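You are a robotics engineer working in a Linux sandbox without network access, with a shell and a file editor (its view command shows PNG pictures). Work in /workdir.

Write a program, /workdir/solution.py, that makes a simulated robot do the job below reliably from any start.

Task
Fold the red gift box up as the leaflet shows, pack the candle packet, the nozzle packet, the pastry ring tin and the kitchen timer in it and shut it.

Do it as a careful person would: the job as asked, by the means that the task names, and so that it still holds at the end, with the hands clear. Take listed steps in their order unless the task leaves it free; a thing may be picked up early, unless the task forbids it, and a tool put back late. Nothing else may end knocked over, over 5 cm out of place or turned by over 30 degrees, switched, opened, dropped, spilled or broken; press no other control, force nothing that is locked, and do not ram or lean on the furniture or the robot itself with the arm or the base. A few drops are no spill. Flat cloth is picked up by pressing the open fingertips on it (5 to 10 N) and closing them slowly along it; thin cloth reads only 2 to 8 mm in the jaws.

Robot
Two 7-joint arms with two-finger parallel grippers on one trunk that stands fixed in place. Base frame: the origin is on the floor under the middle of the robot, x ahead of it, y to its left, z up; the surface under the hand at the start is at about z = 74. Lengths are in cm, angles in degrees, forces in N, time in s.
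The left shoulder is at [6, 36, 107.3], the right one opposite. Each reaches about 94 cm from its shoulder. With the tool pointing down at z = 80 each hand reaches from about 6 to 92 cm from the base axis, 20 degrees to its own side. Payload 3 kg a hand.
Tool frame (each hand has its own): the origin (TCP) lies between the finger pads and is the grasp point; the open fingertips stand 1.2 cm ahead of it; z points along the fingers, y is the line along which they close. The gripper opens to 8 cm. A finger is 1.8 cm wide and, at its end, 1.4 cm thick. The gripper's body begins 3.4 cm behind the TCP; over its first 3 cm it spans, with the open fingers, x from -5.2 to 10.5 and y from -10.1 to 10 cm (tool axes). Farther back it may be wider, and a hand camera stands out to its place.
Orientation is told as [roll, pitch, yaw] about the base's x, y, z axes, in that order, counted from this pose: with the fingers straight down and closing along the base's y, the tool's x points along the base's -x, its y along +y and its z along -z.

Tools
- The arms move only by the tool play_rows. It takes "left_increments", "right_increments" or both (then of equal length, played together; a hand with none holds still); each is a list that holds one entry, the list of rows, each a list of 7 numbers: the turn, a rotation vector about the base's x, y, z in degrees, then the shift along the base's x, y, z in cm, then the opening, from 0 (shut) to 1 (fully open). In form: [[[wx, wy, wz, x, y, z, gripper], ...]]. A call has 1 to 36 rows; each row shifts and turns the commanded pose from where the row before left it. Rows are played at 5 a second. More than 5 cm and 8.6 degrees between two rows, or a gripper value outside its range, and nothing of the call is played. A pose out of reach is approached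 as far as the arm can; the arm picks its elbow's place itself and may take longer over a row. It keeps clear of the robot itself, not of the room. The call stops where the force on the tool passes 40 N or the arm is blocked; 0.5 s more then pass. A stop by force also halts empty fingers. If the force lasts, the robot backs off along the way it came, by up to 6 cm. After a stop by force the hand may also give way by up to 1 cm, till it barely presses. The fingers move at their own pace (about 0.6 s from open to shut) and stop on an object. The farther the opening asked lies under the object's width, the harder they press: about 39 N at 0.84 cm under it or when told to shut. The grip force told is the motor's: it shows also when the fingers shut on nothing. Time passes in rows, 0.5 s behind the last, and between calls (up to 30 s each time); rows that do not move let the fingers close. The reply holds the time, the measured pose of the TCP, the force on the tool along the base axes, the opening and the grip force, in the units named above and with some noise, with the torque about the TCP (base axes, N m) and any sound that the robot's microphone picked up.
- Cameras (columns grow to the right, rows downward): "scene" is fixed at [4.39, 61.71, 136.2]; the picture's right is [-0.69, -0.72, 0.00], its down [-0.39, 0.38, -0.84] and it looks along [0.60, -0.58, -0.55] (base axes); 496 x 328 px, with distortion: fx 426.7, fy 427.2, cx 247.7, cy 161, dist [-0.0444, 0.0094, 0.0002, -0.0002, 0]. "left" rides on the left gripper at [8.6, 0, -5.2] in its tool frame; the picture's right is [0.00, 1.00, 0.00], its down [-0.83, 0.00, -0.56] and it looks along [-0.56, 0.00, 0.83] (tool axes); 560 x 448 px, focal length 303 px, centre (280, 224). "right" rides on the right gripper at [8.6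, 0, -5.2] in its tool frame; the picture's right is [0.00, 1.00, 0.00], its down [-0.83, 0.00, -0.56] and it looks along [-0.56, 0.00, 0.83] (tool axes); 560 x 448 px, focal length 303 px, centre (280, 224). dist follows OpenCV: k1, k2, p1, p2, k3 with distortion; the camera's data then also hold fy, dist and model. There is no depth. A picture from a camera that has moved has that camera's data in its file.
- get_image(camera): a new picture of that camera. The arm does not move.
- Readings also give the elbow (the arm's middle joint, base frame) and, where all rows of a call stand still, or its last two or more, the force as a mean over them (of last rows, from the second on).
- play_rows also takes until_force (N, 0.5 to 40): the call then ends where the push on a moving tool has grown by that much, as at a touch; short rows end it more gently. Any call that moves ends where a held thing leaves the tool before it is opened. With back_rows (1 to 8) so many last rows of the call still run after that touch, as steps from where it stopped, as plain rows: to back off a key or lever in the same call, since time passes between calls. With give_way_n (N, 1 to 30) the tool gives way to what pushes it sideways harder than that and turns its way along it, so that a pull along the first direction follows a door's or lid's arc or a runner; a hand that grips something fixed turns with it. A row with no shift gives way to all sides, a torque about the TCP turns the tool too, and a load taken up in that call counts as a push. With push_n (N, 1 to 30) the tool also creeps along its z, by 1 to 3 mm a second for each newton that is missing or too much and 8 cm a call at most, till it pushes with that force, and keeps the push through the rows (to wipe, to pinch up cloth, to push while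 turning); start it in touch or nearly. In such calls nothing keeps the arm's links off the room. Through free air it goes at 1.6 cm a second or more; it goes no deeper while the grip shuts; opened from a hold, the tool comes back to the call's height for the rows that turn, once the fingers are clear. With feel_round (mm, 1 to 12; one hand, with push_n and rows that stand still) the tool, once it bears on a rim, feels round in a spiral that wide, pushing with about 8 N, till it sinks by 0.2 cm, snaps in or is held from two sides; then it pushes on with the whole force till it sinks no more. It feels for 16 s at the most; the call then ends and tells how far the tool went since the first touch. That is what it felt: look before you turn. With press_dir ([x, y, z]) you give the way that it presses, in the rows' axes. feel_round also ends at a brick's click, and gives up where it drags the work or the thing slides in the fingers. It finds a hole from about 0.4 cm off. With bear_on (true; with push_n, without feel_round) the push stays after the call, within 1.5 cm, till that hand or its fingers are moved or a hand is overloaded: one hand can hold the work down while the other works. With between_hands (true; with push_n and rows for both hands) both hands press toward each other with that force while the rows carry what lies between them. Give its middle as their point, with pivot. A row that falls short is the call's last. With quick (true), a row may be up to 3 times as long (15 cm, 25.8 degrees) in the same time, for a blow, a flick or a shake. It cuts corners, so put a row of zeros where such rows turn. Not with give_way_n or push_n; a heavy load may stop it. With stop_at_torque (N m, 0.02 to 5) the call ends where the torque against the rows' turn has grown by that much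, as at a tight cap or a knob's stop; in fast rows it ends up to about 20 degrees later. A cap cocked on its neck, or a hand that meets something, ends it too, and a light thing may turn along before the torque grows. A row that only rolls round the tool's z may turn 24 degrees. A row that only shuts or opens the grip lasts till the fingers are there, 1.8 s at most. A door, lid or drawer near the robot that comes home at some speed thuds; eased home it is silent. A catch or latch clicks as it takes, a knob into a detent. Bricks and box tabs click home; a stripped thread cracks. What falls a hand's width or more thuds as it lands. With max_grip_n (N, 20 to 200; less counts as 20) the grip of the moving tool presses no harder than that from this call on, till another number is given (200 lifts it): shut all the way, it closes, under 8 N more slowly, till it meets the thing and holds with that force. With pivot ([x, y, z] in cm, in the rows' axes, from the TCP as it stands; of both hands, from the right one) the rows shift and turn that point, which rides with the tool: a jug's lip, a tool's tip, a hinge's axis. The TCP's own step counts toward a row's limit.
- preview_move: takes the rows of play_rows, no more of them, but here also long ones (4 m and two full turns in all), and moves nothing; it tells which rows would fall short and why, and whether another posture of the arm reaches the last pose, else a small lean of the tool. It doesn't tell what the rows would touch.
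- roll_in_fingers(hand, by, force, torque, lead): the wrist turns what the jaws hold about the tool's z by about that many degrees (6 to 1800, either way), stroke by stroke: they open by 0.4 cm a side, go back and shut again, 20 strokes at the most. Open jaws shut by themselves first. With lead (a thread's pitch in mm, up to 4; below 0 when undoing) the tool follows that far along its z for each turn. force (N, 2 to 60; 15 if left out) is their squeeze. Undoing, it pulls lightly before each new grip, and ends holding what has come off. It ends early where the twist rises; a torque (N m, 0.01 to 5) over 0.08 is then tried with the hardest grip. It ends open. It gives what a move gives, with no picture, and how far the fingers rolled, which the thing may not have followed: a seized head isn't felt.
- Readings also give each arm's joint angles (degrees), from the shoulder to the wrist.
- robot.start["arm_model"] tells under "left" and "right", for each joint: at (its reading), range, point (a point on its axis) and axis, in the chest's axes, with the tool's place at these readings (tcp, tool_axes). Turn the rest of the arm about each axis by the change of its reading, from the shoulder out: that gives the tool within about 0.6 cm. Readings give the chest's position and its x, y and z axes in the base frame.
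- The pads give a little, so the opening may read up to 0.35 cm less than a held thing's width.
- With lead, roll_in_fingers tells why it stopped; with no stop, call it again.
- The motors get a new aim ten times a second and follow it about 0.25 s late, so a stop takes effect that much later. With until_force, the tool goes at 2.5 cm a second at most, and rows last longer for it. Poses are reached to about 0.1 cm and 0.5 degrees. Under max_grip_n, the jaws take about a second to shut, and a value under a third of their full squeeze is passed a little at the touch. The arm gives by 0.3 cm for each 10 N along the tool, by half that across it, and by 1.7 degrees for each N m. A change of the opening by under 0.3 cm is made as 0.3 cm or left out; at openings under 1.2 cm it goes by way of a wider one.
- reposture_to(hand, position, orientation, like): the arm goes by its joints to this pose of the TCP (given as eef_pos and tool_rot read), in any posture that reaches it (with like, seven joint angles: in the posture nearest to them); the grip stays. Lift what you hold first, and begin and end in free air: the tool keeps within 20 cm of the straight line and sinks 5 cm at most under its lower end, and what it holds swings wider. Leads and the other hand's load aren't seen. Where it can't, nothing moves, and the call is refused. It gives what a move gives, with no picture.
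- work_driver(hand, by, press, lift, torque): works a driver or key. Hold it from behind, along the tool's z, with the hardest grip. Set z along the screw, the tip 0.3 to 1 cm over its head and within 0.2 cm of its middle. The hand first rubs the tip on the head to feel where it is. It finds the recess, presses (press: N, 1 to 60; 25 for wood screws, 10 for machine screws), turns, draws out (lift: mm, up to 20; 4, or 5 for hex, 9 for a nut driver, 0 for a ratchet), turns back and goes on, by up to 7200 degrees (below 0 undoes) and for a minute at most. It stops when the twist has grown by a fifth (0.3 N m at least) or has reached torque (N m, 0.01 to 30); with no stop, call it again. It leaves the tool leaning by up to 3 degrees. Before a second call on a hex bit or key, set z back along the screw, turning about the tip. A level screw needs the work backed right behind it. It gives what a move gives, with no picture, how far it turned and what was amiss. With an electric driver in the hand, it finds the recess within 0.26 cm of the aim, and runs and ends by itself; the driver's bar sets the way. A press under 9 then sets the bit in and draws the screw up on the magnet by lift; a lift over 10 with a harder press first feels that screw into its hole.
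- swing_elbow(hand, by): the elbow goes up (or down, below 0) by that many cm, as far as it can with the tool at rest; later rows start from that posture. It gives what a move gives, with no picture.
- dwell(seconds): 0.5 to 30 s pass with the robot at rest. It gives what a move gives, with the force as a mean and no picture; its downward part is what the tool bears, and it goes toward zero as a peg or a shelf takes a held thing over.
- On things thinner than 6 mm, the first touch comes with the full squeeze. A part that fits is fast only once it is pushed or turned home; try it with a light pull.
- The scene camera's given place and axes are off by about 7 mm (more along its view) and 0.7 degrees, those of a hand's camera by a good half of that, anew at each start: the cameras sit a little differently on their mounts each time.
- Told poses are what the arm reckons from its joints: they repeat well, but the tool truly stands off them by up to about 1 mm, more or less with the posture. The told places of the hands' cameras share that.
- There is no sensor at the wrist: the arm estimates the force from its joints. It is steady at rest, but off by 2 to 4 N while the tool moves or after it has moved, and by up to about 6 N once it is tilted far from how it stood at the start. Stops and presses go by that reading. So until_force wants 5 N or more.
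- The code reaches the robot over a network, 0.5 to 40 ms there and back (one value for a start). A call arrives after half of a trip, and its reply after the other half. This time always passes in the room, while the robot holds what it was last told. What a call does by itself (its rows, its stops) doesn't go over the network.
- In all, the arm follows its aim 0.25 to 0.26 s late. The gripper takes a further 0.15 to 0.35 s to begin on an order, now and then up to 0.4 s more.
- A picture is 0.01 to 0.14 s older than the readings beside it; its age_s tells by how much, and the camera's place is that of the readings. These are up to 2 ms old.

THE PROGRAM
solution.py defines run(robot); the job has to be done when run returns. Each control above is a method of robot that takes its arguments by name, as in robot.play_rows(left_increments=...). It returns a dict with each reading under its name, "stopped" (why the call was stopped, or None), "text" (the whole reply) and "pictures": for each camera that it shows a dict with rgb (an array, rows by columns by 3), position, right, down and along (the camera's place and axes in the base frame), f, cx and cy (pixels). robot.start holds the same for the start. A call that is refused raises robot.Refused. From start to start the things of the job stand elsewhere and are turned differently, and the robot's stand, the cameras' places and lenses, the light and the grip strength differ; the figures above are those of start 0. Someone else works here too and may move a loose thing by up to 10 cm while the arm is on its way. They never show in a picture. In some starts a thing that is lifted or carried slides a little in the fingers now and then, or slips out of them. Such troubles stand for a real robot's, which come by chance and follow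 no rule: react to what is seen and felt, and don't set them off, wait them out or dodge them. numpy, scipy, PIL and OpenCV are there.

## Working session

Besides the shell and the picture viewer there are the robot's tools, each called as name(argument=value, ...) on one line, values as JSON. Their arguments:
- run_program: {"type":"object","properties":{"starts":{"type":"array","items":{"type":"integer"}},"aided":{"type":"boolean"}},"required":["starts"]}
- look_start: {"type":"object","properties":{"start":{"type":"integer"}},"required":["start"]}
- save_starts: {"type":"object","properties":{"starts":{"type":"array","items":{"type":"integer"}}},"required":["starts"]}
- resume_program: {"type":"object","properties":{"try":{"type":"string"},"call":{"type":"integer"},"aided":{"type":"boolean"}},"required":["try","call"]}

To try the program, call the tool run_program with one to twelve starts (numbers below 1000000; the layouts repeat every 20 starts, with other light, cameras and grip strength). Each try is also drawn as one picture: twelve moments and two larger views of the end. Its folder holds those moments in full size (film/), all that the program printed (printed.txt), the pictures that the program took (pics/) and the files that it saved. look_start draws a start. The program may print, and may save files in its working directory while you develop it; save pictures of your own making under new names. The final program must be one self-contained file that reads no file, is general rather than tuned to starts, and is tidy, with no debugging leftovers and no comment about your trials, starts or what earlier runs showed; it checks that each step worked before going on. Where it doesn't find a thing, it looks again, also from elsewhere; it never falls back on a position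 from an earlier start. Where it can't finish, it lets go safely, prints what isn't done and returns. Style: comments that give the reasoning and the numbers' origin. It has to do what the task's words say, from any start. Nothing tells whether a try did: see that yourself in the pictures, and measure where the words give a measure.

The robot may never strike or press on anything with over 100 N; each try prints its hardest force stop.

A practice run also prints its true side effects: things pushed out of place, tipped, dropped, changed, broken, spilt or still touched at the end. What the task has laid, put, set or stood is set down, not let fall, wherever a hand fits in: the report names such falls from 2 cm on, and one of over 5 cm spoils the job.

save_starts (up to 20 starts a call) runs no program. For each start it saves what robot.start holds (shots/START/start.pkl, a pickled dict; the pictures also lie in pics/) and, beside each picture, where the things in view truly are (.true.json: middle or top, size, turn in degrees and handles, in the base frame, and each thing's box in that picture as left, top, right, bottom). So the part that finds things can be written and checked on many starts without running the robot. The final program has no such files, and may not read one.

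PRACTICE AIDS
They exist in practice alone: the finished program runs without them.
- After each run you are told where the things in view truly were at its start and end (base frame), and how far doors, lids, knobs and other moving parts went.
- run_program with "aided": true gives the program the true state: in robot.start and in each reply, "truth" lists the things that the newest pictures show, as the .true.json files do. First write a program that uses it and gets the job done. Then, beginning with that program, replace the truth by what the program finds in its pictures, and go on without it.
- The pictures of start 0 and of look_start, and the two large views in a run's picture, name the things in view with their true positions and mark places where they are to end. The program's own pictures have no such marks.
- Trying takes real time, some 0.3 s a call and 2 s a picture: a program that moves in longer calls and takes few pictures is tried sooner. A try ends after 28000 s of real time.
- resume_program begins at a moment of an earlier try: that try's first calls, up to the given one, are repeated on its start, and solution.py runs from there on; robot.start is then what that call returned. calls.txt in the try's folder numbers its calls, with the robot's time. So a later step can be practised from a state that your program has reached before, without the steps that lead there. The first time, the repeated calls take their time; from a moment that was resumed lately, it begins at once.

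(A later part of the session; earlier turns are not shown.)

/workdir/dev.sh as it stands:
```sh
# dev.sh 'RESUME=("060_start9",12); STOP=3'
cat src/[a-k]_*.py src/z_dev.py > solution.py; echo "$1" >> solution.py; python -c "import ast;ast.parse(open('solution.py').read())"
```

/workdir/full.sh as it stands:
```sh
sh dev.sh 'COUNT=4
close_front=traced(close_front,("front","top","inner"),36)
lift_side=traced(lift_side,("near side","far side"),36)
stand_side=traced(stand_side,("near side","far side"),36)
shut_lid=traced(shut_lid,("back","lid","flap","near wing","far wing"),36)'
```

```bash
cd /workdir && cat src/i_lid.py src/j_pack.py
```

```text
# ---------------------------------------------------------------------------------------------
# Motions for the back wall and the lid
# ---------------------------------------------------------------------------------------------
def lid_frame(back, lid):
    """The lid's hinge, the direction to its free end and the normal of its inner face."""
    total = back + lid
    return (vec(0, -WALL_V - WALL * cos(back), CARD / 2 + WALL * sin(back)),
            vec(0, -cos(total), sin(total)), vec(0, sin(total), cos(total)))


def front_grip(camera, lean):
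    """Jaws open round the top of the double front wall; the body leans away from the camera."""
    return Pose(vec(0, DOUBLE_V, 3.7), leaning(-camera * U, lean, camera * U), 4)


def take(job, hand, grip, widths):
    """Go in along the fingers and pinch a wall."""
    job.approach(hand, shifted(grip, -6 * grip.R[:, 2]), grip)
    job.pinch(hand, widths, 30)


def give_up(job, hand):
    job.grip(hand, 4)
    job.go(hand, shifted(job.aim(hand), -6 * job.aim(hand).R[:, 2]), step=2)


def roll_tray(job, hand, camera, lean):
    """Fold the back crease by rolling the tray onto its back wall; the lid stays on the table."""
    grip = front_grip(camera, lean)
    hinge = vec(0, -WALL_V, CARD / 2)

    def rolled(degrees):
        R = turn(U, degrees)
        return moved(grip._replace(opening=0), R, hinge - R @ hinge - 0.12 * UP)

    begin(job, **{hand: at_height(shifted(grip, -6 * grip.R[:, 2]), 17)})
    take(job, hand, grip, (0.6, 1.4))
    job.go(hand, *map(rolled, np.linspace(0, 91, 23)))
    job.wait(SOAK)
    job.go(hand, *map(rolled, np.linspace(91, 0, 20)))
    give_up(job, hand)
    # The pinch has drawn the inner wall up by a millimetre; a press on the wall's top seats it again.
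    top = tool((0, DOUBLE_V, WALL + CARD), grip.R, 0)
    job.go(hand, *[shifted(top, 3 * UP)] * 4, shifted(top, 1.2 * UP))
    job.touch(hand, shifted(top, -0.6 * UP), 14)
    leave(job)


def twist_tab(job, name, camera, lean, holder_camera):
    """The left hand holds the tray while the right pinches a wing or the flap and turns it in.

    The fingers allow about 100 degrees before they meet the lid, of which some 55 stay.
    """
    hinge, along, normal = lid_frame(job.box['back'], job.box['lid'])
    if name == 'flap':
        hinge, out, toward = hinge + LID * along, along, -U
    else:
        out = SIDE[name.split()[0]] * U
        hinge, toward = hinge + WING_U * out + 11.8 * along, along

    def at(a, opening=0):
        radial = cos(a) * out + sin(a) * normal
        z = -cos(lean) * radial - sin(lean) * toward
        return Pose(hinge + 2.75 * radial, axes(z, camera * (sin(lean) * radial - cos(lean) * toward)), opening)

    hold, now = front_grip(holder_camera, 0), job.box[name]
    ready = shifted(at(now, 4), -6 * at(now).R[:, 2])
    begin(job, left=at_height(hold, 17), right=ready)
    take(job, 'left', hold, (0.6, 1.4))
    take(job, 'right', at(now, 4), (0.1, 0.7))
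    job.go('right', *map(at, np.linspace(now, 102, 22)))
    job.wait(4)
    job.go('right', *map(at, np.linspace(102, 52, 10)))
    give_up(job, 'right')
    give_up(job, 'left')
    leave(job)


def stand_wings(job, tilt, peaks):
    """The left hand pins the lid's root on the table while the right overbends the wings.

    Leaning by 30 degrees, the left gripper also keeps the tray from tipping up.  Its fingers stay
    within 3.2 cm of the middle, which the wings do not reach.
    """
    def root(a):
        return tool(vec(0, -WALL_V, CARD / 2) + turn(U, -a) @ (0, -6.9, 0.6), across('left', 30), 3.6)

    above = job.box['back'] + 20
    waiting = tool((0, -24, 24), across('right', tilt), 8)
    begin(job, left=at_height(root(above), 16), right=waiting)
    job.approach('left', root(above))
    job.go('left', *map(root, np.arange(above, 3, -4)))
    job.touch('left', shifted(root(0), -0.8 * UP), 8)
    job.bear_on('left', shifted(root(0), -0.45 * UP), 24)
    for side, peak in peaks.items():
        edge = Edge(vec(SIDE[side] * WING_U, -23.6, 0), SIDE[side] * U, WING, across('right', tilt))
        overbend(job, 'right', edge, job.box[side + ' wing'], peak)
    job.go('right', waiting)
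    let_go(job, 'left')
    job.go('left', root(45), at_height(root(45), 14), step=1)
    leave(job)


def lid_at(total):
    """The lid's frame as it is pushed over: the back wall rises first, till it meets the ears."""
    back = total if total < 60 else np.interp(total, (60, 75, 100, 114), (60, 71, 86, 90))
    return lid_frame(back, total - back)


def shut_lid(job, lean):
    """The right hand raises the lid from behind and presses it down; the left tucks the flap in."""
    def finger(point, slant, opening=8, depth=1.0):
        """The right hand's front finger on a point: with its back (depth 1) or its pad (0)."""
        return tool(point, leaning(-V, slant, -U), opening, (opening / 2 + depth * FINGER) * V)

    def on_lid(total, distance, slant=28, opening=8, depth=1.0):
        hinge, along, normal = lid_at(total)
        return finger(hinge + distance * along - CARD / 2 * normal, slant, opening, depth)

    def lifting(total):
        if total > 60:
            return on_lid(total, LID - 1.5, 30, np.interp(total, (70, 110), (0, 8)))
        pose = on_lid(total, LID, 30, 0)    # the lid's end rides on the slanting finger
        return shifted(pose, np.interp(total, (34, 55), (0.7, 1.5)) * pose.R[:, 2])

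    def on_ridge(total, slant=0):
        """Pressing straight down on the flap's hinge, so that the box does not slide."""
        hinge, along, _ = lid_at(total)
        return finger(hinge + LID * along + CARD / 2 * UP, slant, depth=0.5)

    def backing(gape):
        """The front finger on the lid, `gape` degrees from shut, and the rear one behind the back wall."""
        reach = 8 * cos(28) - 0.2
        return finger((0, -WALL_V + reach, 5.23 + reach * np.tan(np.radians(gape))), 28, depth=0)

    def fence(v, z, slant):
        """The corner of the left fingers' end that is nearest to the box."""
        pose = tool((0, v, z), across('left', slant), 3)
        return shifted(pose, 0.9 * pose.R[:, 0])

    # While the lid is pushed over, the left fingers stand before the front wall.  At this slant the
    # gripper's body is 0.8 cm off the flap's way and its camera 1.2 cm above the table.
    stop = fence(WALL_V + 0.2, 4.4, 47)
    total = job.box['back'] + job.box['lid']
    if job.box['lid'] < 25:
        hold = tool((-SIDE_U, 3.5, 3.2), across('left', 35), 3)
        behind = shifted(lifting(total), -5 * V)
        begin(job, left=shifted(hold, -14 * hold.R[:, 2]), right=at_height(behind, max(behind.p[2], 18)))
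        take(job, 'left', hold, (0.1, 0.7))
        job.approach('right', behind, shifted(lifting(total), -V))
        job.go('right', *map(lifting, np.append(np.arange(total, 124, 4), 124)))
        job.go('right', on_lid(124, 14.5, 10), on_lid(124, 15.2, 0), on_ridge(124), step=0.7)
        give_up(job, 'left')
        job.approach('left', shifted(stop, vec(0, 5, 5)), shifted(stop, V))
        job.go('left', stop)
        # The wings enter the tray on the way to 143 degrees.  Then the finger slides back along the
        # lid, slanting so that it does not drag the box, and clears the flap for the left hand.
        job.go('right', *map(on_ridge, np.linspace(124, 143, 14)))
        job.go('right', *[on_ridge(143, slant) for slant in np.linspace(0, 29, 8)])
        job.go('right', on_lid(143, LID), on_lid(143, 8.9), step=0.5)
        job.go('right', *[on_lid(total, 8.9) for total in np.linspace(143, 152, 5)],
               *[on_lid(total, 7.5, depth=0) for total in np.linspace(152, 160, 5)], backing(18))
    else:
        # A lid that has been down before stands about upright, and a level push brings it over.
        behind = finger((0, -16, 8.5), 40, depth=0)
        begin(job, left=shifted(stop, vec(0, 8, 12)), right=shifted(behind, vec(0, -8, 10)))
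        job.approach('left', shifted(stop, vec(0, 5, 5)), shifted(stop, V))
        job.go('left', stop)
        job.approach('right', shifted(behind, -4 * V), behind)
        job.go('right', backing(18), step=0.6)
    # To clear the inner wall the flap has to be at 98 degrees when the lid is 15 degrees from shut.
    # The fingers' almost upright sides push it there; a push from above would only sink the lid.
    job.approach('left', shifted(stop, 4 * V), fence(13, 6.1, lean), fence(11, 6.1, lean))
    job.go('left', fence(6.6, 6.1, lean), step=0.35)
    try:
        job.expect(job.touch('right', backing(11.5), 10) < 0.3, 'the flap does not go in')
    except Trouble:
        job.go('right', shifted(job.aim('right'), vec(0, -3, 4)), step=1)
        raise
    job.go('left', fence(8.8, 6.3, lean), fence(12, 12, lean), step=1)
    job.touch('right', backing(-1), 25)
    job.wait(SOAK)
    job.go('right', shifted(job.aim('right'), vec(0, -2, 5)), step=1)
    leave(job)


# ---------------------------------------------------------------------------------------------
# Packing
# ---------------------------------------------------------------------------------------------
# The goods lie in two lanes and two rows, with a packet and a round good in each lane and each row.
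# They keep within LANE of the middle, 0.8 cm clear of where the lid's wings come down.  The fingers
# need 2 to 3 cm before and behind a good, so the back row is set down short and pushed up to the ears.
LANE, REAR, FINGER_GAP = 6.25, -7.25, 1.95
GRIP_Z = 0.9                                # above a good's underside, the fingers miss the tray's rim
# The hand as boxes in the tool's frame: x from, x to, |y| from, |y| to, height above the fingers' end.
FINGER_BOXES = vec((-0.9, 0.9, 0, 1.4, 0), (-0.9, 0.9, 0, 2.0, 2.2), (-0.9, 0.9, 0, 2.6, 3.2))
BODY_BOXES = vec((-2.3, 2.3, 0, 10, 4.6), (-5.2, 0, 0, 1.6, 5.4), (0, 10.5, 0, 2, 6))


def berth(name, packed):
    """The u of a good's lane, the v at which it is set down and the v at which it ends."""
    good, in_back_row = GOODS[name], len(packed) < 2
    u = (LANE - good.length / 2) * (1 if is_round(name) == in_back_row else -1)
    if in_back_row:
        return u, -3.6 + good.width / 2, REAR + good.width / 2
    behind = next(other for other in packed if is_round(other) != is_round(name))
    v = REAR + GOODS[behind].width + FINGER_GAP + good.width / 2
    return u, v, v


def peer(job, spots, height, camera):
    """Pictures from a height over places in the room; the left camera looks almost straight down."""
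    R = leaning(-camera, 28, camera)
    poses = [job.in_box(Pose(vec(*spot[:2], TABLE + height) - R @ CAMERA, R, 8)) for spot in spots]
    job.enter(left=at_height(poses[0], max(20, poses[0].p[2])))
    views = []
    for pose in poses:
        job.go('left', pose)
        views.append(job.view('left'))
    return views


def look_at(job, spots, height):
    """Take pictures, and note all goods that they show whole."""
    views = perform(job, peer, options(spots=[spots], height=[height], camera=(-U, -V, V, U)))
    job.goods.update({name: seen for name in GOODS for seen in [find_good(views, name)] if seen and seen.miss < 0.3})
    return views


def locate(job, name):
    """Measure a good from near by; where it is not at its last place, look over the table first."""
    middle = box_frame(job.box)[1]
    last = job.goods[name].p if name in job.goods else middle + 38 * V
    for spot in (None, last - 6 * U, middle, middle + 22 * V, middle + 45 * V - 8 * U, middle + 25 * V + 15 * U):
        with suppress(Trouble):
            if spot is not None:
                seen = find_good(look_at(job, [spot], 42), name)
                job.expect(seen, f'the {name} is not there')
                last = seen.p
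            # From straighter above and from the front, the walls hide nothing of a good in the box.
            for aside in (8 * V, 5 * V - 5 * U):
                views = look_at(job, [last - 2 * V, last + aside], 26)
                seen = find_good(views, name, may_tilt=True)
                if seen and seen.miss < 0.4 and np.linalg.norm((seen.p - last)[:2]) < 4:
                    job.goods[name] = seen
                    return views
                last = seen.p if seen else last
    raise Trouble(f'the {name} is not to be found')


def obstacles(job, name):
    """Points on the box, the other goods and the floor round a good."""
    points = [RIMS[panel][0] @ R.T + t for panel, (R, t) in panel_frames(job.box).items() if panel != 'base']
    for other in job.goods.keys() - {name}:
        top = np.split(corners(other, *job.goods[other][:2]), 2)[0]
        rim = np.vstack(np.linspace(top, np.roll(top, 1, 0), 2 if is_round(other) else 12))
        points += list(np.linspace(rim, job.goods[other].p + THICK / 2 * UP, 5))
    around = np.mgrid[-12:13, -12:13].reshape(2, -1).T + job.goods[name].p[:2]
    return np.vstack(points + [np.c_[around, np.full(len(around), TABLE + FLOOR)]])


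def hand_room(pose, points):
    """Least distance of the points from the fingers, and from the body and the space between the jaws.

    A wall between the jaws would be gripped with the good, and the box carried off.
    """
    x, y, z = ((points - pose.p) @ pose.R).T[..., None]
    boxes = np.vstack([FINGER_BOXES + vec(0, 0, 0.5, 0.5, 0) * pose.opening, BODY_BOXES,
                       (-0.9, 0.9, 0, pose.opening / 2, 0.5)]).T
    outside = np.maximum([np.maximum(boxes[0] - x, x - boxes[1]), np.maximum(boxes[2] - abs(y), abs(y) - boxes[3]),
                          boxes[4] - (TIP - z)], 0)
    return [part.min() for part in np.split(np.linalg.norm(outside, axis=0), [len(FINGER_BOXES)], axis=1)]


def grips(job, name):
    """Ways to take a good, the best first, as (pose, width, whether it can go to its berth that way)."""
    good, (p, R, _) = GOODS[name], job.goods[name]
    normal = R[:, 2] * np.sign(R[2, 2])
    spins = range(0, 180, 15) if is_round(name) else (0, 90)
    jaws = [(R @ turn(UP, spin) @ V, good.length if spin else good.width) for spin in spins] + [(normal, THICK)]
    lowest = TABLE + FLOOR + GRIP_Z
    points, choices = obstacles(job, name), []
    for (y, width), up, way, slack in product(jaws, (normal, UP), (1, -1), (2, 0.7)):
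        z = (up @ y) * y - up
        if z[2] < -cos(50):
            z = unit(z)
            pose = tool(p + z * min(0.8, (lowest - p[2]) / z[2]), np.c_[np.cross(way * y, z), way * y, z],
                        min(width + slack, 8))
            direct = width == good.width and -z @ normal > cos(10)
            # Chance breaks ties, so that a grip which has failed is not repeated for ever.
            fingers, body = hand_room(pose, points)
            merit = (min(fingers, body, 0.7) + 0.3 * direct + slack / 20 - pose.R[0, 0] / 20 - z[2] / 2
                     + job.random.uniform(0, 0.08))
            if body > 0.2:
                choices.append((merit, (job.in_box(pose), width, direct)))
    return [grip for _, grip in sorted(choices, key=lambda choice: -choice[0])[:8]]


def free_spot(job, name):
    """A place before the box (u, v) to lay a good down flat and take it anew."""
    def room(spot):
        place = job.in_room(Pose(vec(*spot, 1), DOWN, 0)).p
        others = [np.linalg.norm(place - seen.p) - 3 for other, seen in job.goods.items() if other != name]
        return min(job.room.distance(place[None])[0], place[0] - job.room.edge, spot[1] - WALL_V, *others)

    return max(product(range(-4, 13, 2), range(13, 24, 2)), key=room)


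def carry(job, name, grip, place, spot, camera):
    """Take a good and set it down: at its place in the box, or else at a free spot on the table."""
    pose, width, direct = grip
    seen = job.in_box(Pose(*job.goods[name][:2], 0))
    R = axes(-UP, camera * U)
    if not direct:
        # The hand leans so as to bring the good nearer to level; it drops flat from there.
        normal = pose.R.T @ seen.R[:, 2]
        R = R @ turn(V, np.clip(wrap(heading((-normal[2], normal[0])), 180), -28, 35))
    held = (corners(name, *seen[:2]) - pose.p) @ pose.R @ R.T
    floor = FLOOR if direct else 0
    down = Pose(vec(*(place if direct else spot), floor - held[:, 2].min()) - held.mean(0) * (1, 1, 0), R, 0)

    job.enter(left=at_height(pose, 20))
    job.go('left', shifted(pose, -7 * pose.R[:, 2]))
    job.confirm_good(name)
    job.approach('left', shifted(pose, -4.5 * pose.R[:, 2]))
    job.expect(job.touch('left', pose, 8) < 0.5, f'the fingers do not get round the {name}')
    job.pinch('left', (width - 0.6, width + 0.3), 20)
    # It stays as low as the other goods allow, and rises only to cross the wall.
    way = [shifted(pose._replace(opening=0), 3 * UP)]
    distance = np.linalg.norm(pose.p[:2])
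    if distance > 16:                       # the front wall's corner, a good and a finger make 16 cm
        way.append(down._replace(p=way[0].p * (16 / distance, 16 / distance, 1)))
    if direct or distance < 16:
        over_wall = max(down.p[2] - floor + WALL + 1.4, way[0].p[2])
        way += [at_height(way[-1], over_wall), at_height(down, over_wall)]
    job.approach('left', *way, at_height(down, way[-1].p[2]), step=2.5)
    job.expect(job.touch('left', shifted(down, 1.2 * UP), 8, step=0.5) < 0.4, f'the {name} has come down on something')
    job.touch('left', shifted(down, -0.5 * UP), 6)
    job.grip('left', job.width('left') + 0.7)
    job.rise('left', 16)
    return job.in_room(shifted(down, held.mean(0))).p, direct


def push_back(job, name, start, end, camera):
    """The fingers spread between the front wall and a good of the back row, and so push it up to its place.

    A plain push would drag the light box along.
    """
    def spread(v, z, slack=0.0):
        # The inner wall's face is at v = 7.33, and at its top the finger is 2.6 cm thick.
        rear, front = v + GOODS[name].width / 2 + FINGER + slack, 7.33 - 2.6 - slack / 2
        return tool((start[0], (rear + front) / 2, z), axes(-UP, camera * U), max(front - rear, 0))

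    job.enter(left=spread(start[1], 19, 0.6))
    job.approach('left', spread(start[1], 4, 0.6))
    job.expect(job.touch('left', spread(start[1], 1.2, 0.6), 8) < 0.5, f'there is no room before the {name}')
    job.go('left', *[spread(end, 1.2)] * 5, *[spread(end, 1.2, 0.6)] * 4, spread(end, 6, 0.6), step=0.4)
    job.rise('left', 16)
    return job.in_room(Pose(vec(start[0], end, LYING), DOWN, 0)).p


def pack(job, name, packed):
    """Bring a good to its berth and see that it lies there; returns False after a mishap."""
    u, v, end = berth(name, packed)
    set_down = pushed = False
    for _ in range(6):
        views = locate(job, name)
        if set_down:
            job.follow(views)
        seen = job.goods[name]
        (at_u, at_v, z), R, _ = job.in_box(Pose(seen.p, seen.R, 0))
        askew = 0 if is_round(name) else abs(wrap(heading(R[:, 0]), 180))
        # A good that leans on another is tilted by 18 degrees or more.  One that has been pushed back
        # may have rolled aside along an ear, and no finger fits behind it to set that right.
        slack = 3 if pushed else 1
        in_lane = (set_down and z < LYING + 0.8 and abs(R[2, 2]) > cos(15) and abs(at_u - u) < 0.45 * slack
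                   and askew < 8 * slack and end - 0.6 * slack < at_v < v + 0.8)
        if in_lane and at_v < end + (0.35 if end < v else 0.8):
            return True
        pushed = in_lane
        try:
            if in_lane:
                place = perform(job, push_back, options(name=[name], start=[(at_u, at_v)], end=[end], camera=(-1, 1)))
            else:
                place, set_down = perform(job, carry, options(name=[name], grip=grips(job, name), place=[(u, v)],
                                                              spot=[free_spot(job, name)], camera=(-1, 1)))
            job.goods[name] = seen._replace(p=place)
        except Trouble as trouble:
            print(f'packing the {name}: {trouble}')
            recover(job, name)
            if not in_lane:
                break
    return False


def recover(job, name):
    """Set down what the hand still holds, and look where the good and the box have got to."""
    job.sync('left')
    pose = job.aim('left')
    if pose.opening == 0:
        job.goods[name] = job.goods[name]._replace(p=job.aims['left'].p)
        if job.width('left') > THICK - 0.5:
            with suppress(Trouble):
                job.touch('left', at_height(pose, GRIP_Z + TIP - 0.5), 6)
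    back_off(job)
    inspect(job)
    look_at(job, [job.goods[name].p - 6 * U], 42)


def visit_berths(job, camera):
    """Stands for all of the packing when a place is chosen for it."""
    poses = [tool((u, v, 1), axes(-UP, camera * U), 6) for u, v in ((4, -2), (-4, -2), (-4, 3), (4, 3))]
    job.enter(left=at_height(poses[0], 20))
    job.go('left', *poses)


def pack_goods(job):
    def ease(name):
        # Near goods come first, and those whose way to the box leads over no other one.
        start = job.goods[name].p
        way = np.linspace(start, box_frame(job.box)[1], 30)[:, :2]
        gaps = [np.linalg.norm(way - job.goods[other].p[:2], axis=1).min() for other in waiting if other != name]
        distance = np.linalg.norm(way[-1] - way[0])
        return min(gaps + [7]) - distance / 8 + (50 if distance < 14 else -2 * mishaps[name])

    make_room(job, visit_berths, options(camera=(-1, 1)))
    for name in GOODS.keys() - job.goods.keys():
        locate(job, name)
    job.room.mind(3)
    packed, waiting, mishaps = [], list(GOODS), dict.fromkeys(GOODS, 0)
    while waiting:
        # The second good of a row is of the other shape than the first.
        name = max((name for name in waiting if len(packed) % 2 == 0 or is_round(name) != is_round(packed[-1])), key=ease)
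        if pack(job, name, packed):
            packed.append(name)
            waiting.remove(name)
        else:
            mishaps[name] += 1
            job.expect(mishaps[name] < 8, f'could not pack the {name}')
    middle = box_frame(job.box)[1]
    look_at(job, [middle - 5 * V, middle + 5 * V], 30)
    for name, seen in job.goods.items():
        reach = np.abs(corners(name, *job.in_box(Pose(seen.p, seen.R, 0))[:2])).max(0)
        job.expect(np.all(reach < (SIDE_U, WALL_V, WALL)), f'the {name} does not lie in the box')
    job.room.mind(0)
    inspect(job)
```

```bash
cd /workdir && cat src/k_steps.py
```

```text
# ---------------------------------------------------------------------------------------------
# The leaflet's steps, each checked in pictures before the next begins
# ---------------------------------------------------------------------------------------------
def overview(job, shift=0):
    """Poses in which both cameras look at the table from 50 cm above its front edge."""
    R = leaning(U, 12, -U)
    return {hand: job.in_box(Pose(vec(36, y + shift, TABLE + 50) - R @ CAMERA, R, 8))
            for hand, y in zip(HANDS, (12, -28))}


def watch_from_above(job):
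    job.enter(**overview(job))


def survey(job):
    """Find the blank, the goods and the free part of the table, and calibrate the cameras."""
    for shift in (0, 15, -15):
        job.together(step=4, **{hand: [pose] for hand, pose in overview(job, shift).items()})
        far = {hand: job.view(hand) for hand in HANDS}
        views = list(far.values())
        box = find_blank(views)
        job.goods = {name: seen for name in GOODS for seen in [find_good([far['left']], name)] if seen}
        if box is None or len(job.goods) < 2:
            continue
        places = [seen.p for seen in job.goods.values()]
        job.box, job.room = box, Room(views, box, places)
        seen = {hand: [far[hand]] for hand in HANDS}
        for motion, variants in ((close_up, [{}]), (watch, options(left=FRONT_VIEWS, right=END_VIEWS))):
            with suppress(Trouble):
                perform(job, motion, variants)
                for hand in HANDS:
                    seen[hand].append(job.view(hand))
                leave(job)
        job.box, job.mounts, quality = calibrate(seen, box)
        if quality > 0.7:
            job.room = Room(views, job.box, places)
            return
        job.mounts = {hand: np.zeros(6) for hand in HANDS}
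    raise Trouble('the blank and the goods are not to be found')


def inspect(job, expected=None, likely=1):
    """Measure the box with both cameras; if it is not as it should be, from high up first."""
    expected = expected or {}
    lid_is_up = max(job.box['back'], expected.get('back', 0)) > 8
    viewpoints = options(left=FRONT_VIEWS, right=SIDE_VIEWS + END_VIEWS if lid_is_up else END_VIEWS)
    try:
        perform(job, watch, viewpoints)
        job.look(expected, likely)
    except Trouble:
        loose = job.box.keys() - {*POSE, *(LOCKED if job.box['inner'] > 80 and job.clicks >= 2 else ())}
        everything = {**{name: job.box[name] for name in sorted(loose)}, **expected}
        perform(job, watch_from_above)
        job.box = fit_box([job.view(hand) for hand in HANDS], job.box, everything, likely)[0]
        perform(job, watch, viewpoints)
        job.look({name: job.box[name] for name in everything})


def back_off(job):
    """Let go of whatever the hands hold and lift them clear."""
    for hand in HANDS:
        job.sync(hand)
        pose = job.aim(hand)
        if pose.p[2] < HIGH - 1:
            with suppress(Trouble):
                job.grip(hand, max(pose.opening, min(8, job.width(hand) + 1.5)))
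                job.go(hand, shifted(job.aim(hand), 2 * UP - 2 * pose.R[:, 2]), step=4)
            with suppress(Trouble):
                job.rise(hand, HIGH)


def attempt(job, motion, variants, expected):
    """Play a motion and measure what has come of it; returns whether it ran to its end.

    A motion that knows of angles other than the expected ones returns them.
    """
    try:
        if job.box['near side'] > 65:
            make_room(job, motion, variants)
        otherwise = perform(job, motion, variants) or {}
    except Trouble as trouble:
        print(f'{motion.__name__} broken off: {trouble}')
        back_off(job)
        inspect(job, expected, likely=0)
        return False
    inspect(job, {**expected, **otherwise})
    return True


def tries(job, goal, reached, count=5):
    """Count attempts till the goal is reached; give up after `count` of them."""
    for number in range(count):
        if reached():
            return
        yield number
    job.expect(reached(), f'could not {goal}')


def peak_for(job, angle):
    """How far to bend a crease for it to rest at this angle; the fingers reach 166 degrees."""
    return min(angle / job.keep + SPRING, 166)


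def fold_sides(job):
    """The near side comes first: once it stands, it is the handle by which the box is slid."""
    for side in SIDE:
        name = side + ' side'
        for number in tries(job, f'lift the {name}', lambda: job.box[name] > 13):
            attempt(job, lift_side, options(side=[side], bite=[0.5 + number / 10], v=(2.5, 6.5), lean=(22, 14, 32),
                                            worker=HANDS), {name: 22})
        # A side that leans out by over 10 degrees lifts its ear into the way of the front wall's top.
        # The first bend stays well short, and shows how much this card keeps.
        for number in tries(job, f'stand the {name}', lambda: job.box[name] > 83):
            target = 75 if side == 'near' and job.box[name] < 55 else 89
            peak = peak_for(job, target)
            # The table turns the ears out a little while the side lies bent over.
            expected = {name: target, side + ' front ear': -4, side + ' back ear': -4}
            variants = options(side=[side], peak=[peak], v=(5, 0, -4), slant=(0, 25), lean=(22, 14), worker=HANDS)
            if attempt(job, stand_side, variants, expected):
                job.keep = np.clip(job.box[name] / (peak - SPRING), 0.45, 0.8)


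def fold_all_ears(job):
    """The front wall presses its ears the last degrees; short back ears would push the lid open."""
    for end, target in (('back', 82), ('front', 77)):
        def short():
            return [side for side in ('far', 'near') if job.box[f'{side} {end} ear'] < target - 12]

        for number in tries(job, f'fold in the {end} ears', lambda: not short()):
            peaks = {side: peak_for(job, target + 4 * number) for side in short()}
            expected = {name: job.box[name] for name in ('near side', 'far side')}
            attempt(job, fold_ears, options(end=[end], peaks=[peaks], lean=(20, 26), tilt=(0, 10)),
                    {**expected, **{f'{side} {end} ear': target for side in peaks}})


def fold_front(job):
    for number in tries(job, 'lift the front', lambda: front_edge(job.box)[2] > 2.5):
        attempt(job, lift_front, options(bite=[0.5 + number / 10], lean=(20,), camera=(-1, 1)),
                {'front': 22, 'top': 10, 'inner': 5})
    # Each tab clicks as it goes home, and a wall that is not locked springs back to 50 degrees.
    for number in tries(job, 'lock the front wall', lambda: job.clicks >= 2 and job.box['front'] > 75):
        attempt(job, close_front, options(lean=(20,), camera=(1, -1) if number % 2 else (-1, 1)), LOCKED)
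    # A locked wall is square, whereas pictures tell its three angles apart poorly.
    job.box.update(LOCKED)
    inspect(job)


def fold_back(job):
    for _ in tries(job, 'fold the back wall', lambda: job.box['back'] > 20):
        attempt(job, roll_tray, options(lean=(20, 35), camera=(-1, 1), hand=HANDS[::-1]), {'back': 34, 'lid': 0})


def fold_lid(job):
    for name, lean, camera in (('near wing', 64, 1), ('far wing', 64, -1), ('flap', 0, -1)):
        for _ in tries(job, f'turn in the {name}', lambda: job.box[name] > 35):
            attempt(job, twist_tab, options(name=[name], lean=[lean], camera=(camera, -camera), holder_camera=(-1, 1)),
                    {name: 55, 'back': job.box['back'], 'lid': job.box['lid']})

    def short():
        return [side for side in ('far', 'near') if job.box[side + ' wing'] < 84]

    # Wings that lean out would land on the sides instead of going in between them.
    for number in tries(job, 'stand the wings', lambda: not short()):
        # They are soft, so the arm gives less than at a side and the same aim bends them 8 % more.
        peaks = {side: peak_for(job, (91 + 4 * number) / 1.08) for side in short()}
        attempt(job, stand_wings, options(peaks=[peaks], tilt=(13, 20)),
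                {'back': 15, 'lid': 0, **{side + ' wing': 91 for side in peaks}})
    # That has pressed the back wall down again, to where it would jam under the ears' corners.
    fold_back(job)


def shut_box(job):
    for _ in tries(job, 'shut the lid', lambda: job.box['back'] + job.box['lid'] > 176):
        attempt(job, shut_lid, options(lean=(10, 14)), {'back': 89, 'lid': 92, 'flap': 88})


STEPS = (('find the things', survey), ('fold up the sides', fold_sides), ('fold in the ears', fold_all_ears),
         ('fold and lock the front wall', fold_front), ('fold up the back wall', fold_back),
         ('fold the wings and the flap', fold_lid), ('pack the goods', pack_goods), ('shut the box', shut_box))


def run(robot):
    job = Job(robot)
    for number, (_, step) in enumerate(STEPS):
        try:
            step(job)
        except Trouble as trouble:
            back_off(job)
            print(f'Stopped: {trouble}.  Not done:', ', '.join(name for name, _ in STEPS[number:]))
            return
    print('The box is folded, packed and shut.')
```

```bash
cd /workdir && sh full.sh && python -c "import ast;ast.parse(open('solution.py').read())"
```

```text
(no output)
```

run_program(starts=[61,63,64,65,66,67,68,70,71,72,75,77], aided=true)

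```text
start 61: the program ran to its end; ended at 1384 s after 772 calls; force stops 0; side effects: none; picture: runs/080_start61/film.png
truly, at the start (base frame, cm): red gift box middle [47.3, -21.1, 74.1], turned -179.0 degrees; candle packet middle [69.7, 9.6, 75.4], turned -170.0 degrees; red gift box inside top [47.3, -21.3, 74.3], turned -179.0 degrees; nozzle packet middle [54.9, 14.4, 75.4], turned -165.0 degrees; pastry ring tin middle [68.1, 17.2, 75.4], turned 102.0 degrees; kitchen timer middle [56.5, 6.7, 75.4], turned 102.0 degrees; white goods tray middle [62.1, 11.8, 74.6], turned 102.0 degrees; blue t-shirt middle [71.5, 34.9, 76.8], its own corners (two of the hem, then the upper outer ends) [[65.2, 36.7, 74.2], [68.1, 28.0, 74.2], [71.1, 25.3, 74.1], [67.1, 43.2, 74.1]], the middle of its top edge [81.5, 32.8, 74.2], 21% lying open; red gift box left side middle [57.4, -21.0, 74.1], turned to -0.0 degrees (shut 90.0, open 0.0); red gift box front wall middle [47.2, -10.5, 74.1], turned to -0.0 degrees (shut 90.0, open 0.0); red gift box right side middle [37.2, -21.2, 74.1], turned to -0.0 degrees (shut 90.0, open 0.0); red gift box back wall middle [47.4, -31.8, 74.1], turned to -0.0 degrees (shut 90.0, open 0.0); red gift box wall top middle [47.2, -7.7, 74.1], turned to -0.0 degrees (shut 90.0, open 0.0); red gift box left front ear middle [57.3, -10.3, 74.1], turned to -0.0 degrees (shut 90.0, open 0.0); red gift box right front ear middle [37.1, -10.5, 74.1], turned to -0.0 degrees (shut 90.0, open 0.0); red gift box inner wall middle [47.1, -5.0, 74.1], turned to 0.0 degrees (shut 90.0, open 0.0)
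truly, at the end (base frame, cm): red gift box wall top middle [50.1, -22.3, 79.1], turned to 85.3 degrees (shut 90.0, open 0.0); red gift box front wall middle [50.2, -22.0, 76.6], turned to 89.4 degrees (shut 90.0, open 0.0); red gift box inner wall middle [50.0, -22.7, 76.7], turned to 93.9 degrees (shut 90.0, open 0.0); red gift box lid flap middle [49.9, -23.1, 76.7], turned to 85.9 degrees (shut 90.0, open 0.0); red gift box lid middle [47.9, -30.6, 78.9], turned to 93.8 degrees (shut 90.0, open 0.0); red gift box left back ear middle [50.9, -38.7, 76.6], turned to 89.5 degrees (shut 90.0, open 0.0); red gift box left lid wing middle [54.9, -32.1, 77.0], turned to 92.0 degrees (shut 90.0, open 0.0); red gift box left side middle [55.5, -31.8, 76.6], turned to 89.5 degrees (shut 90.0, open 0.0); red gift box right side middle [40.7, -28.0, 76.6], turned to 90.3 degrees (shut 90.0, open 0.0); red gift box back wall middle [46.0, -37.9, 76.6], turned to 87.5 degrees (shut 90.0, open 0.0); red gift box leaflet middle [76.3, -27.3, 87.3], turned -76.0 degrees; white goods tray middle [62.5, 11.6, 74.6], turned 103.0 degrees
truly, parts that move: red gift box left side turns from 90 (shut) to 0 (open) degrees: -0 at the start, -0 to 147 on the way, 89.5 at the end; red gift box front wall turns from 90 (shut) to 0 (open) degrees: -0 at the start, -0 to 91.1 on the way, 89.4 at the end; red gift box right side turns from 90 (shut) to 0 (open) degrees: -0 at the start, -0 to 146.9 on the way, 90.3 at the end; red gift box back wall turns from 90 (shut) to 0 (open) degrees: -0 at the start, -0.2 to 90.5 on the way, 87.5 at the end; red gift box wall top turns from 90 (shut) to 0 (open) degrees: -0 at the start, -0 to 97.2 on the way, 85.3 at the end; red gift box left front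 ear turns from 90 (shut) to 0 (open) degrees: -0 at the start, -8.8 to 134.7 on the way, 89.6 at the end; red gift box right front ear turns from 90 (shut) to 0 (open) degrees: -0 at the start, -8.8 to 136.8 on the way, 89.6 at the end; red gift box inner wall turns from 90 (shut) to 0 (open) degrees: 0 at the start, -1.4 to 108.2 on the way, 93.9 at the end
== #772 END keep 0.55 clicks 2

start 63: the program ran to its end; ended at 1345 s after 750 calls; force stops 0; side effects: none; picture: runs/080_start63/film.png
truly, at the start (base frame, cm): red gift box middle [58.9, -26.4, 74.1], turned 152.0 degrees; candle packet middle [69.2, 0.7, 75.4], turned 179.0 degrees; red gift box inside top [58.8, -26.6, 74.3], turned 152.0 degrees; nozzle packet middle [55.6, 8.3, 75.4], turned -176.0 degrees; pastry ring tin middle [69.1, 8.5, 75.4], turned 91.0 degrees; kitchen timer middle [55.7, 0.5, 75.4], turned 91.0 degrees; white goods tray middle [62.1, 4.4, 74.6], turned 91.0 degrees; red gift box back wall middle [53.9, -35.8, 74.1], turned to -0.0 degrees (shut 90.0, open 0.0); red gift box right side middle [49.9, -21.7, 74.1], turned to -0.0 degrees (shut 90.0, open 0.0); red gift box right back ear middle [45.0, -31.1, 74.1], turned to 0.0 degrees (shut 90.0, open 0.0); red gift box left side middle [67.8, -31.2, 74.1], turned to -0.0 degrees (shut 90.0, open 0.0); red gift box left back ear middle [62.9, -40.5, 74.1], turned to 0.0 degrees (shut 90.0, open 0.0); red gift box front wall middle [63.9, -17.0, 74.1], turned to -0.0 degrees (shut 90.0, open 0.0); red gift box lid middle [49.2, -44.8, 74.1], turned to 0.0 degrees (shut 90.0, open 0.0); red gift box right front ear middle [55.0, -12.2, 74.1], turned to -0.0 degrees (shut 90.0, open 0.0); red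 gift box right lid wing middle [41.0, -40.8, 74.1], turned to 0.0 degrees (shut 90.0, open 0.0)
truly, at the end (base frame, cm): red gift box middle [55.1, -33.9, 74.1], turned 165.0 degrees; red gift box wall top middle [57.1, -26.3, 79.1], turned to 84.5 degrees (shut 90.0, open 0.0); red gift box front wall middle [57.2, -26.0, 76.6], turned to 89.4 degrees (shut 90.0, open 0.0); red gift box inner wall middle [57.0, -26.7, 76.7], turned to 94.6 degrees (shut 90.0, open 0.0); red gift box lid middle [54.9, -34.6, 78.8], turned to 94.5 degrees (shut 90.0, open 0.0); red gift box left back ear middle [57.9, -42.8, 76.6], turned to 89.5 degrees (shut 90.0, open 0.0); red gift box left lid wing middle [61.9, -36.2, 76.9], turned to 92.7 degrees (shut 90.0, open 0.0); red gift box left side middle [62.5, -35.9, 76.6], turned to 89.6 degrees (shut 90.0, open 0.0); red gift box back wall middle [53.0, -41.9, 76.6], turned to 87.6 degrees (shut 90.0, open 0.0); red gift box right side middle [47.7, -32.0, 76.6], turned to 90.0 degrees (shut 90.0, open 0.0); red gift box leaflet middle [89.7, -20.2, 87.3], turned -90.0 degrees; white goods tray middle [62.2, 4.4, 74.6], turned 91.0 degrees
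truly, parts that move: red gift box back wall turns from 90 (shut) to 0 (open) degrees: -0 at the start, -0.2 to 90.5 on the way, 87.6 at the end; red gift box right side turns from 90 (shut) to 0 (open) degrees: -0 at the start, -0 to 147.3 on the way, 90 at the end; red gift box right back ear turns from 90 (shut) to 0 (open) degrees: 0 at the start, -25.8 to 147.1 on the way, 89.4 at the end; red gift box left side turns from 90 (shut) to 0 (open) degrees: -0 at the start, -0 to 148.8 on the way, 89.6 at the end; red gift box left back ear turns from 90 (shut) to 0 (open) degrees: 0 at the start, -29.4 to 142.9 on the way, 89.5 at the end; red gift box front wall turns from 90 (shut) to 0 (open) degrees: -0 at the start, -0 to 91 on the way, 89.4 at the end; red gift box lid turns from 90 (shut) to 0 (open) degrees: 0 at the start, -3.8 to 94.5 on the way, 94.5 at the end; red gift box right front ear turns from 90 (shut) to 0 (open) degrees: -0 at the start, -9.7 to 138.5 on the way, 89.6 at the end
== #750 END keep 0.56 clicks 2

start 64: the program ran to its end; ended at 1255 s after 712 calls; force stops 0; side effects: none; picture: runs/080_start64/film.png
truly, at the start (base frame, cm): red gift box middle [47.5, -12.7, 74.1], turned 168.0 degrees; candle packet middle [47.9, 28.7, 75.4], turned -88.0 degrees; red gift box inside top [47.5, -12.9, 74.3], turned 168.0 degrees; nozzle packet middle [41.1, 14.6, 75.4], turned -83.0 degrees; pastry ring tin middle [40.1, 28.1, 75.4], turned -176.0 degrees; kitchen timer middle [48.9, 15.2, 75.4], turned -176.0 degrees; red gift box left side middle [57.4, -14.8, 74.1], turned to -0.0 degrees (shut 90.0, open 0.0); red gift box left front ear middle [59.6, -4.3, 74.1], turned to -0.0 degrees (shut 90.0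, open 0.0); red gift box front wall middle [49.7, -2.3, 74.1], turned to -0.0 degrees (shut 90.0, open 0.0); red gift box wall top middle [50.3, 0.4, 74.1], turned to -0.0 degrees (shut 90.0, open 0.0); red gift box left back ear middle [55.2, -25.2, 74.1], turned to 0.0 degrees (shut 90.0, open 0.0); red gift box leaflet middle [82.6, -13.3, 87.3], turned -77.0 degrees; red gift box inner wall middle [50.9, 3.1, 74.1], turned to 0.0 degrees (shut 90.0, open 0.0); red gift box back wall middle [45.3, -23.1, 74.1], turned to -0.0 degrees (shut 90.0, open 0.0); white goods tray middle [44.6, 21.4, 74.6], turned -176.0 degrees; red gift box right side middle [37.6, -10.6, 74.1], turned to -0.0 degrees (shut 90.0, open 0.0)
truly, at the end (base frame, cm): red gift box wall top middle [57.2, -10.2, 79.1], turned to 85.8 degrees (shut 90.0, open 0.0); red gift box front wall middle [57.3, -9.9, 76.6], turned to 89.4 degrees (shut 90.0, open 0.0); red gift box inner wall middle [57.1, -10.6, 76.7], turned to 93.3 degrees (shut 90.0, open 0.0); red gift box lid flap middle [57.0, -11.0, 76.6], turned to 85.7 degrees (shut 90.0, open 0.0); red gift box lid middle [55.0, -18.5, 78.8], turned to 94.0 degrees (shut 90.0, open 0.0); red gift box left back ear middle [57.9, -26.6, 76.6], turned to 89.4 degrees (shut 90.0, open 0.0); red gift box left lid wing middle [61.9, -20.0, 77.0], turned to 93.3 degrees (shut 90.0, open 0.0); red gift box left side middle [62.6, -19.8, 76.6], turned to 89.5 degrees (shut 90.0, open 0.0); red gift box right side middle [47.8, -15.8, 76.6], turned to 89.9 degrees (shut 90.0, open 0.0); red gift box back wall middle [53.0, -25.8, 76.6], turned to 87.5 degrees (shut 90.0, open 0.0); red gift box leaflet middle [82.6, -13.3, 87.3], turned -77.0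 degrees; white goods tray middle [44.8, 21.6, 74.6], turned -175.0 degrees
truly, parts that move: red gift box left side turns from 90 (shut) to 0 (open) degrees: -0 at the start, -0 to 146.8 on the way, 89.5 at the end; red gift box left front ear turns from 90 (shut) to 0 (open) degrees: -0 at the start, -8.4 to 138.6 on the way, 89.6 at the end; red gift box front wall turns from 90 (shut) to 0 (open) degrees: -0 at the start, -0 to 91.1 on the way, 89.4 at the end; red gift box wall top turns from 90 (shut) to 0 (open) degrees: -0 at the start, -0 to 98 on the way, 85.8 at the end; red gift box left back ear turns from 90 (shut) to 0 (open) degrees: 0 at the start, -24.1 to 146.4 on the way, 89.4 at the end; red gift box inner wall turns from 90 (shut) to 0 (open) degrees: 0 at the start, -1.4 to 109 on the way, 93.3 at the end; red gift box back wall turns from 90 (shut) to 0 (open) degrees: -0 at the start, -0.1 to 90.5 on the way, 87.5 at the end; red gift box right side turns from 90 (shut) to 0 (open) degrees: -0 at the start, -0 to 148.4 on the way, 89.9 at the end
== #712 END keep 0.55 clicks 2

start 65: the program ran to its end; ended at 1252 s after 703 calls; force stops 0; side effects: none; picture: runs/080_start65/film.png
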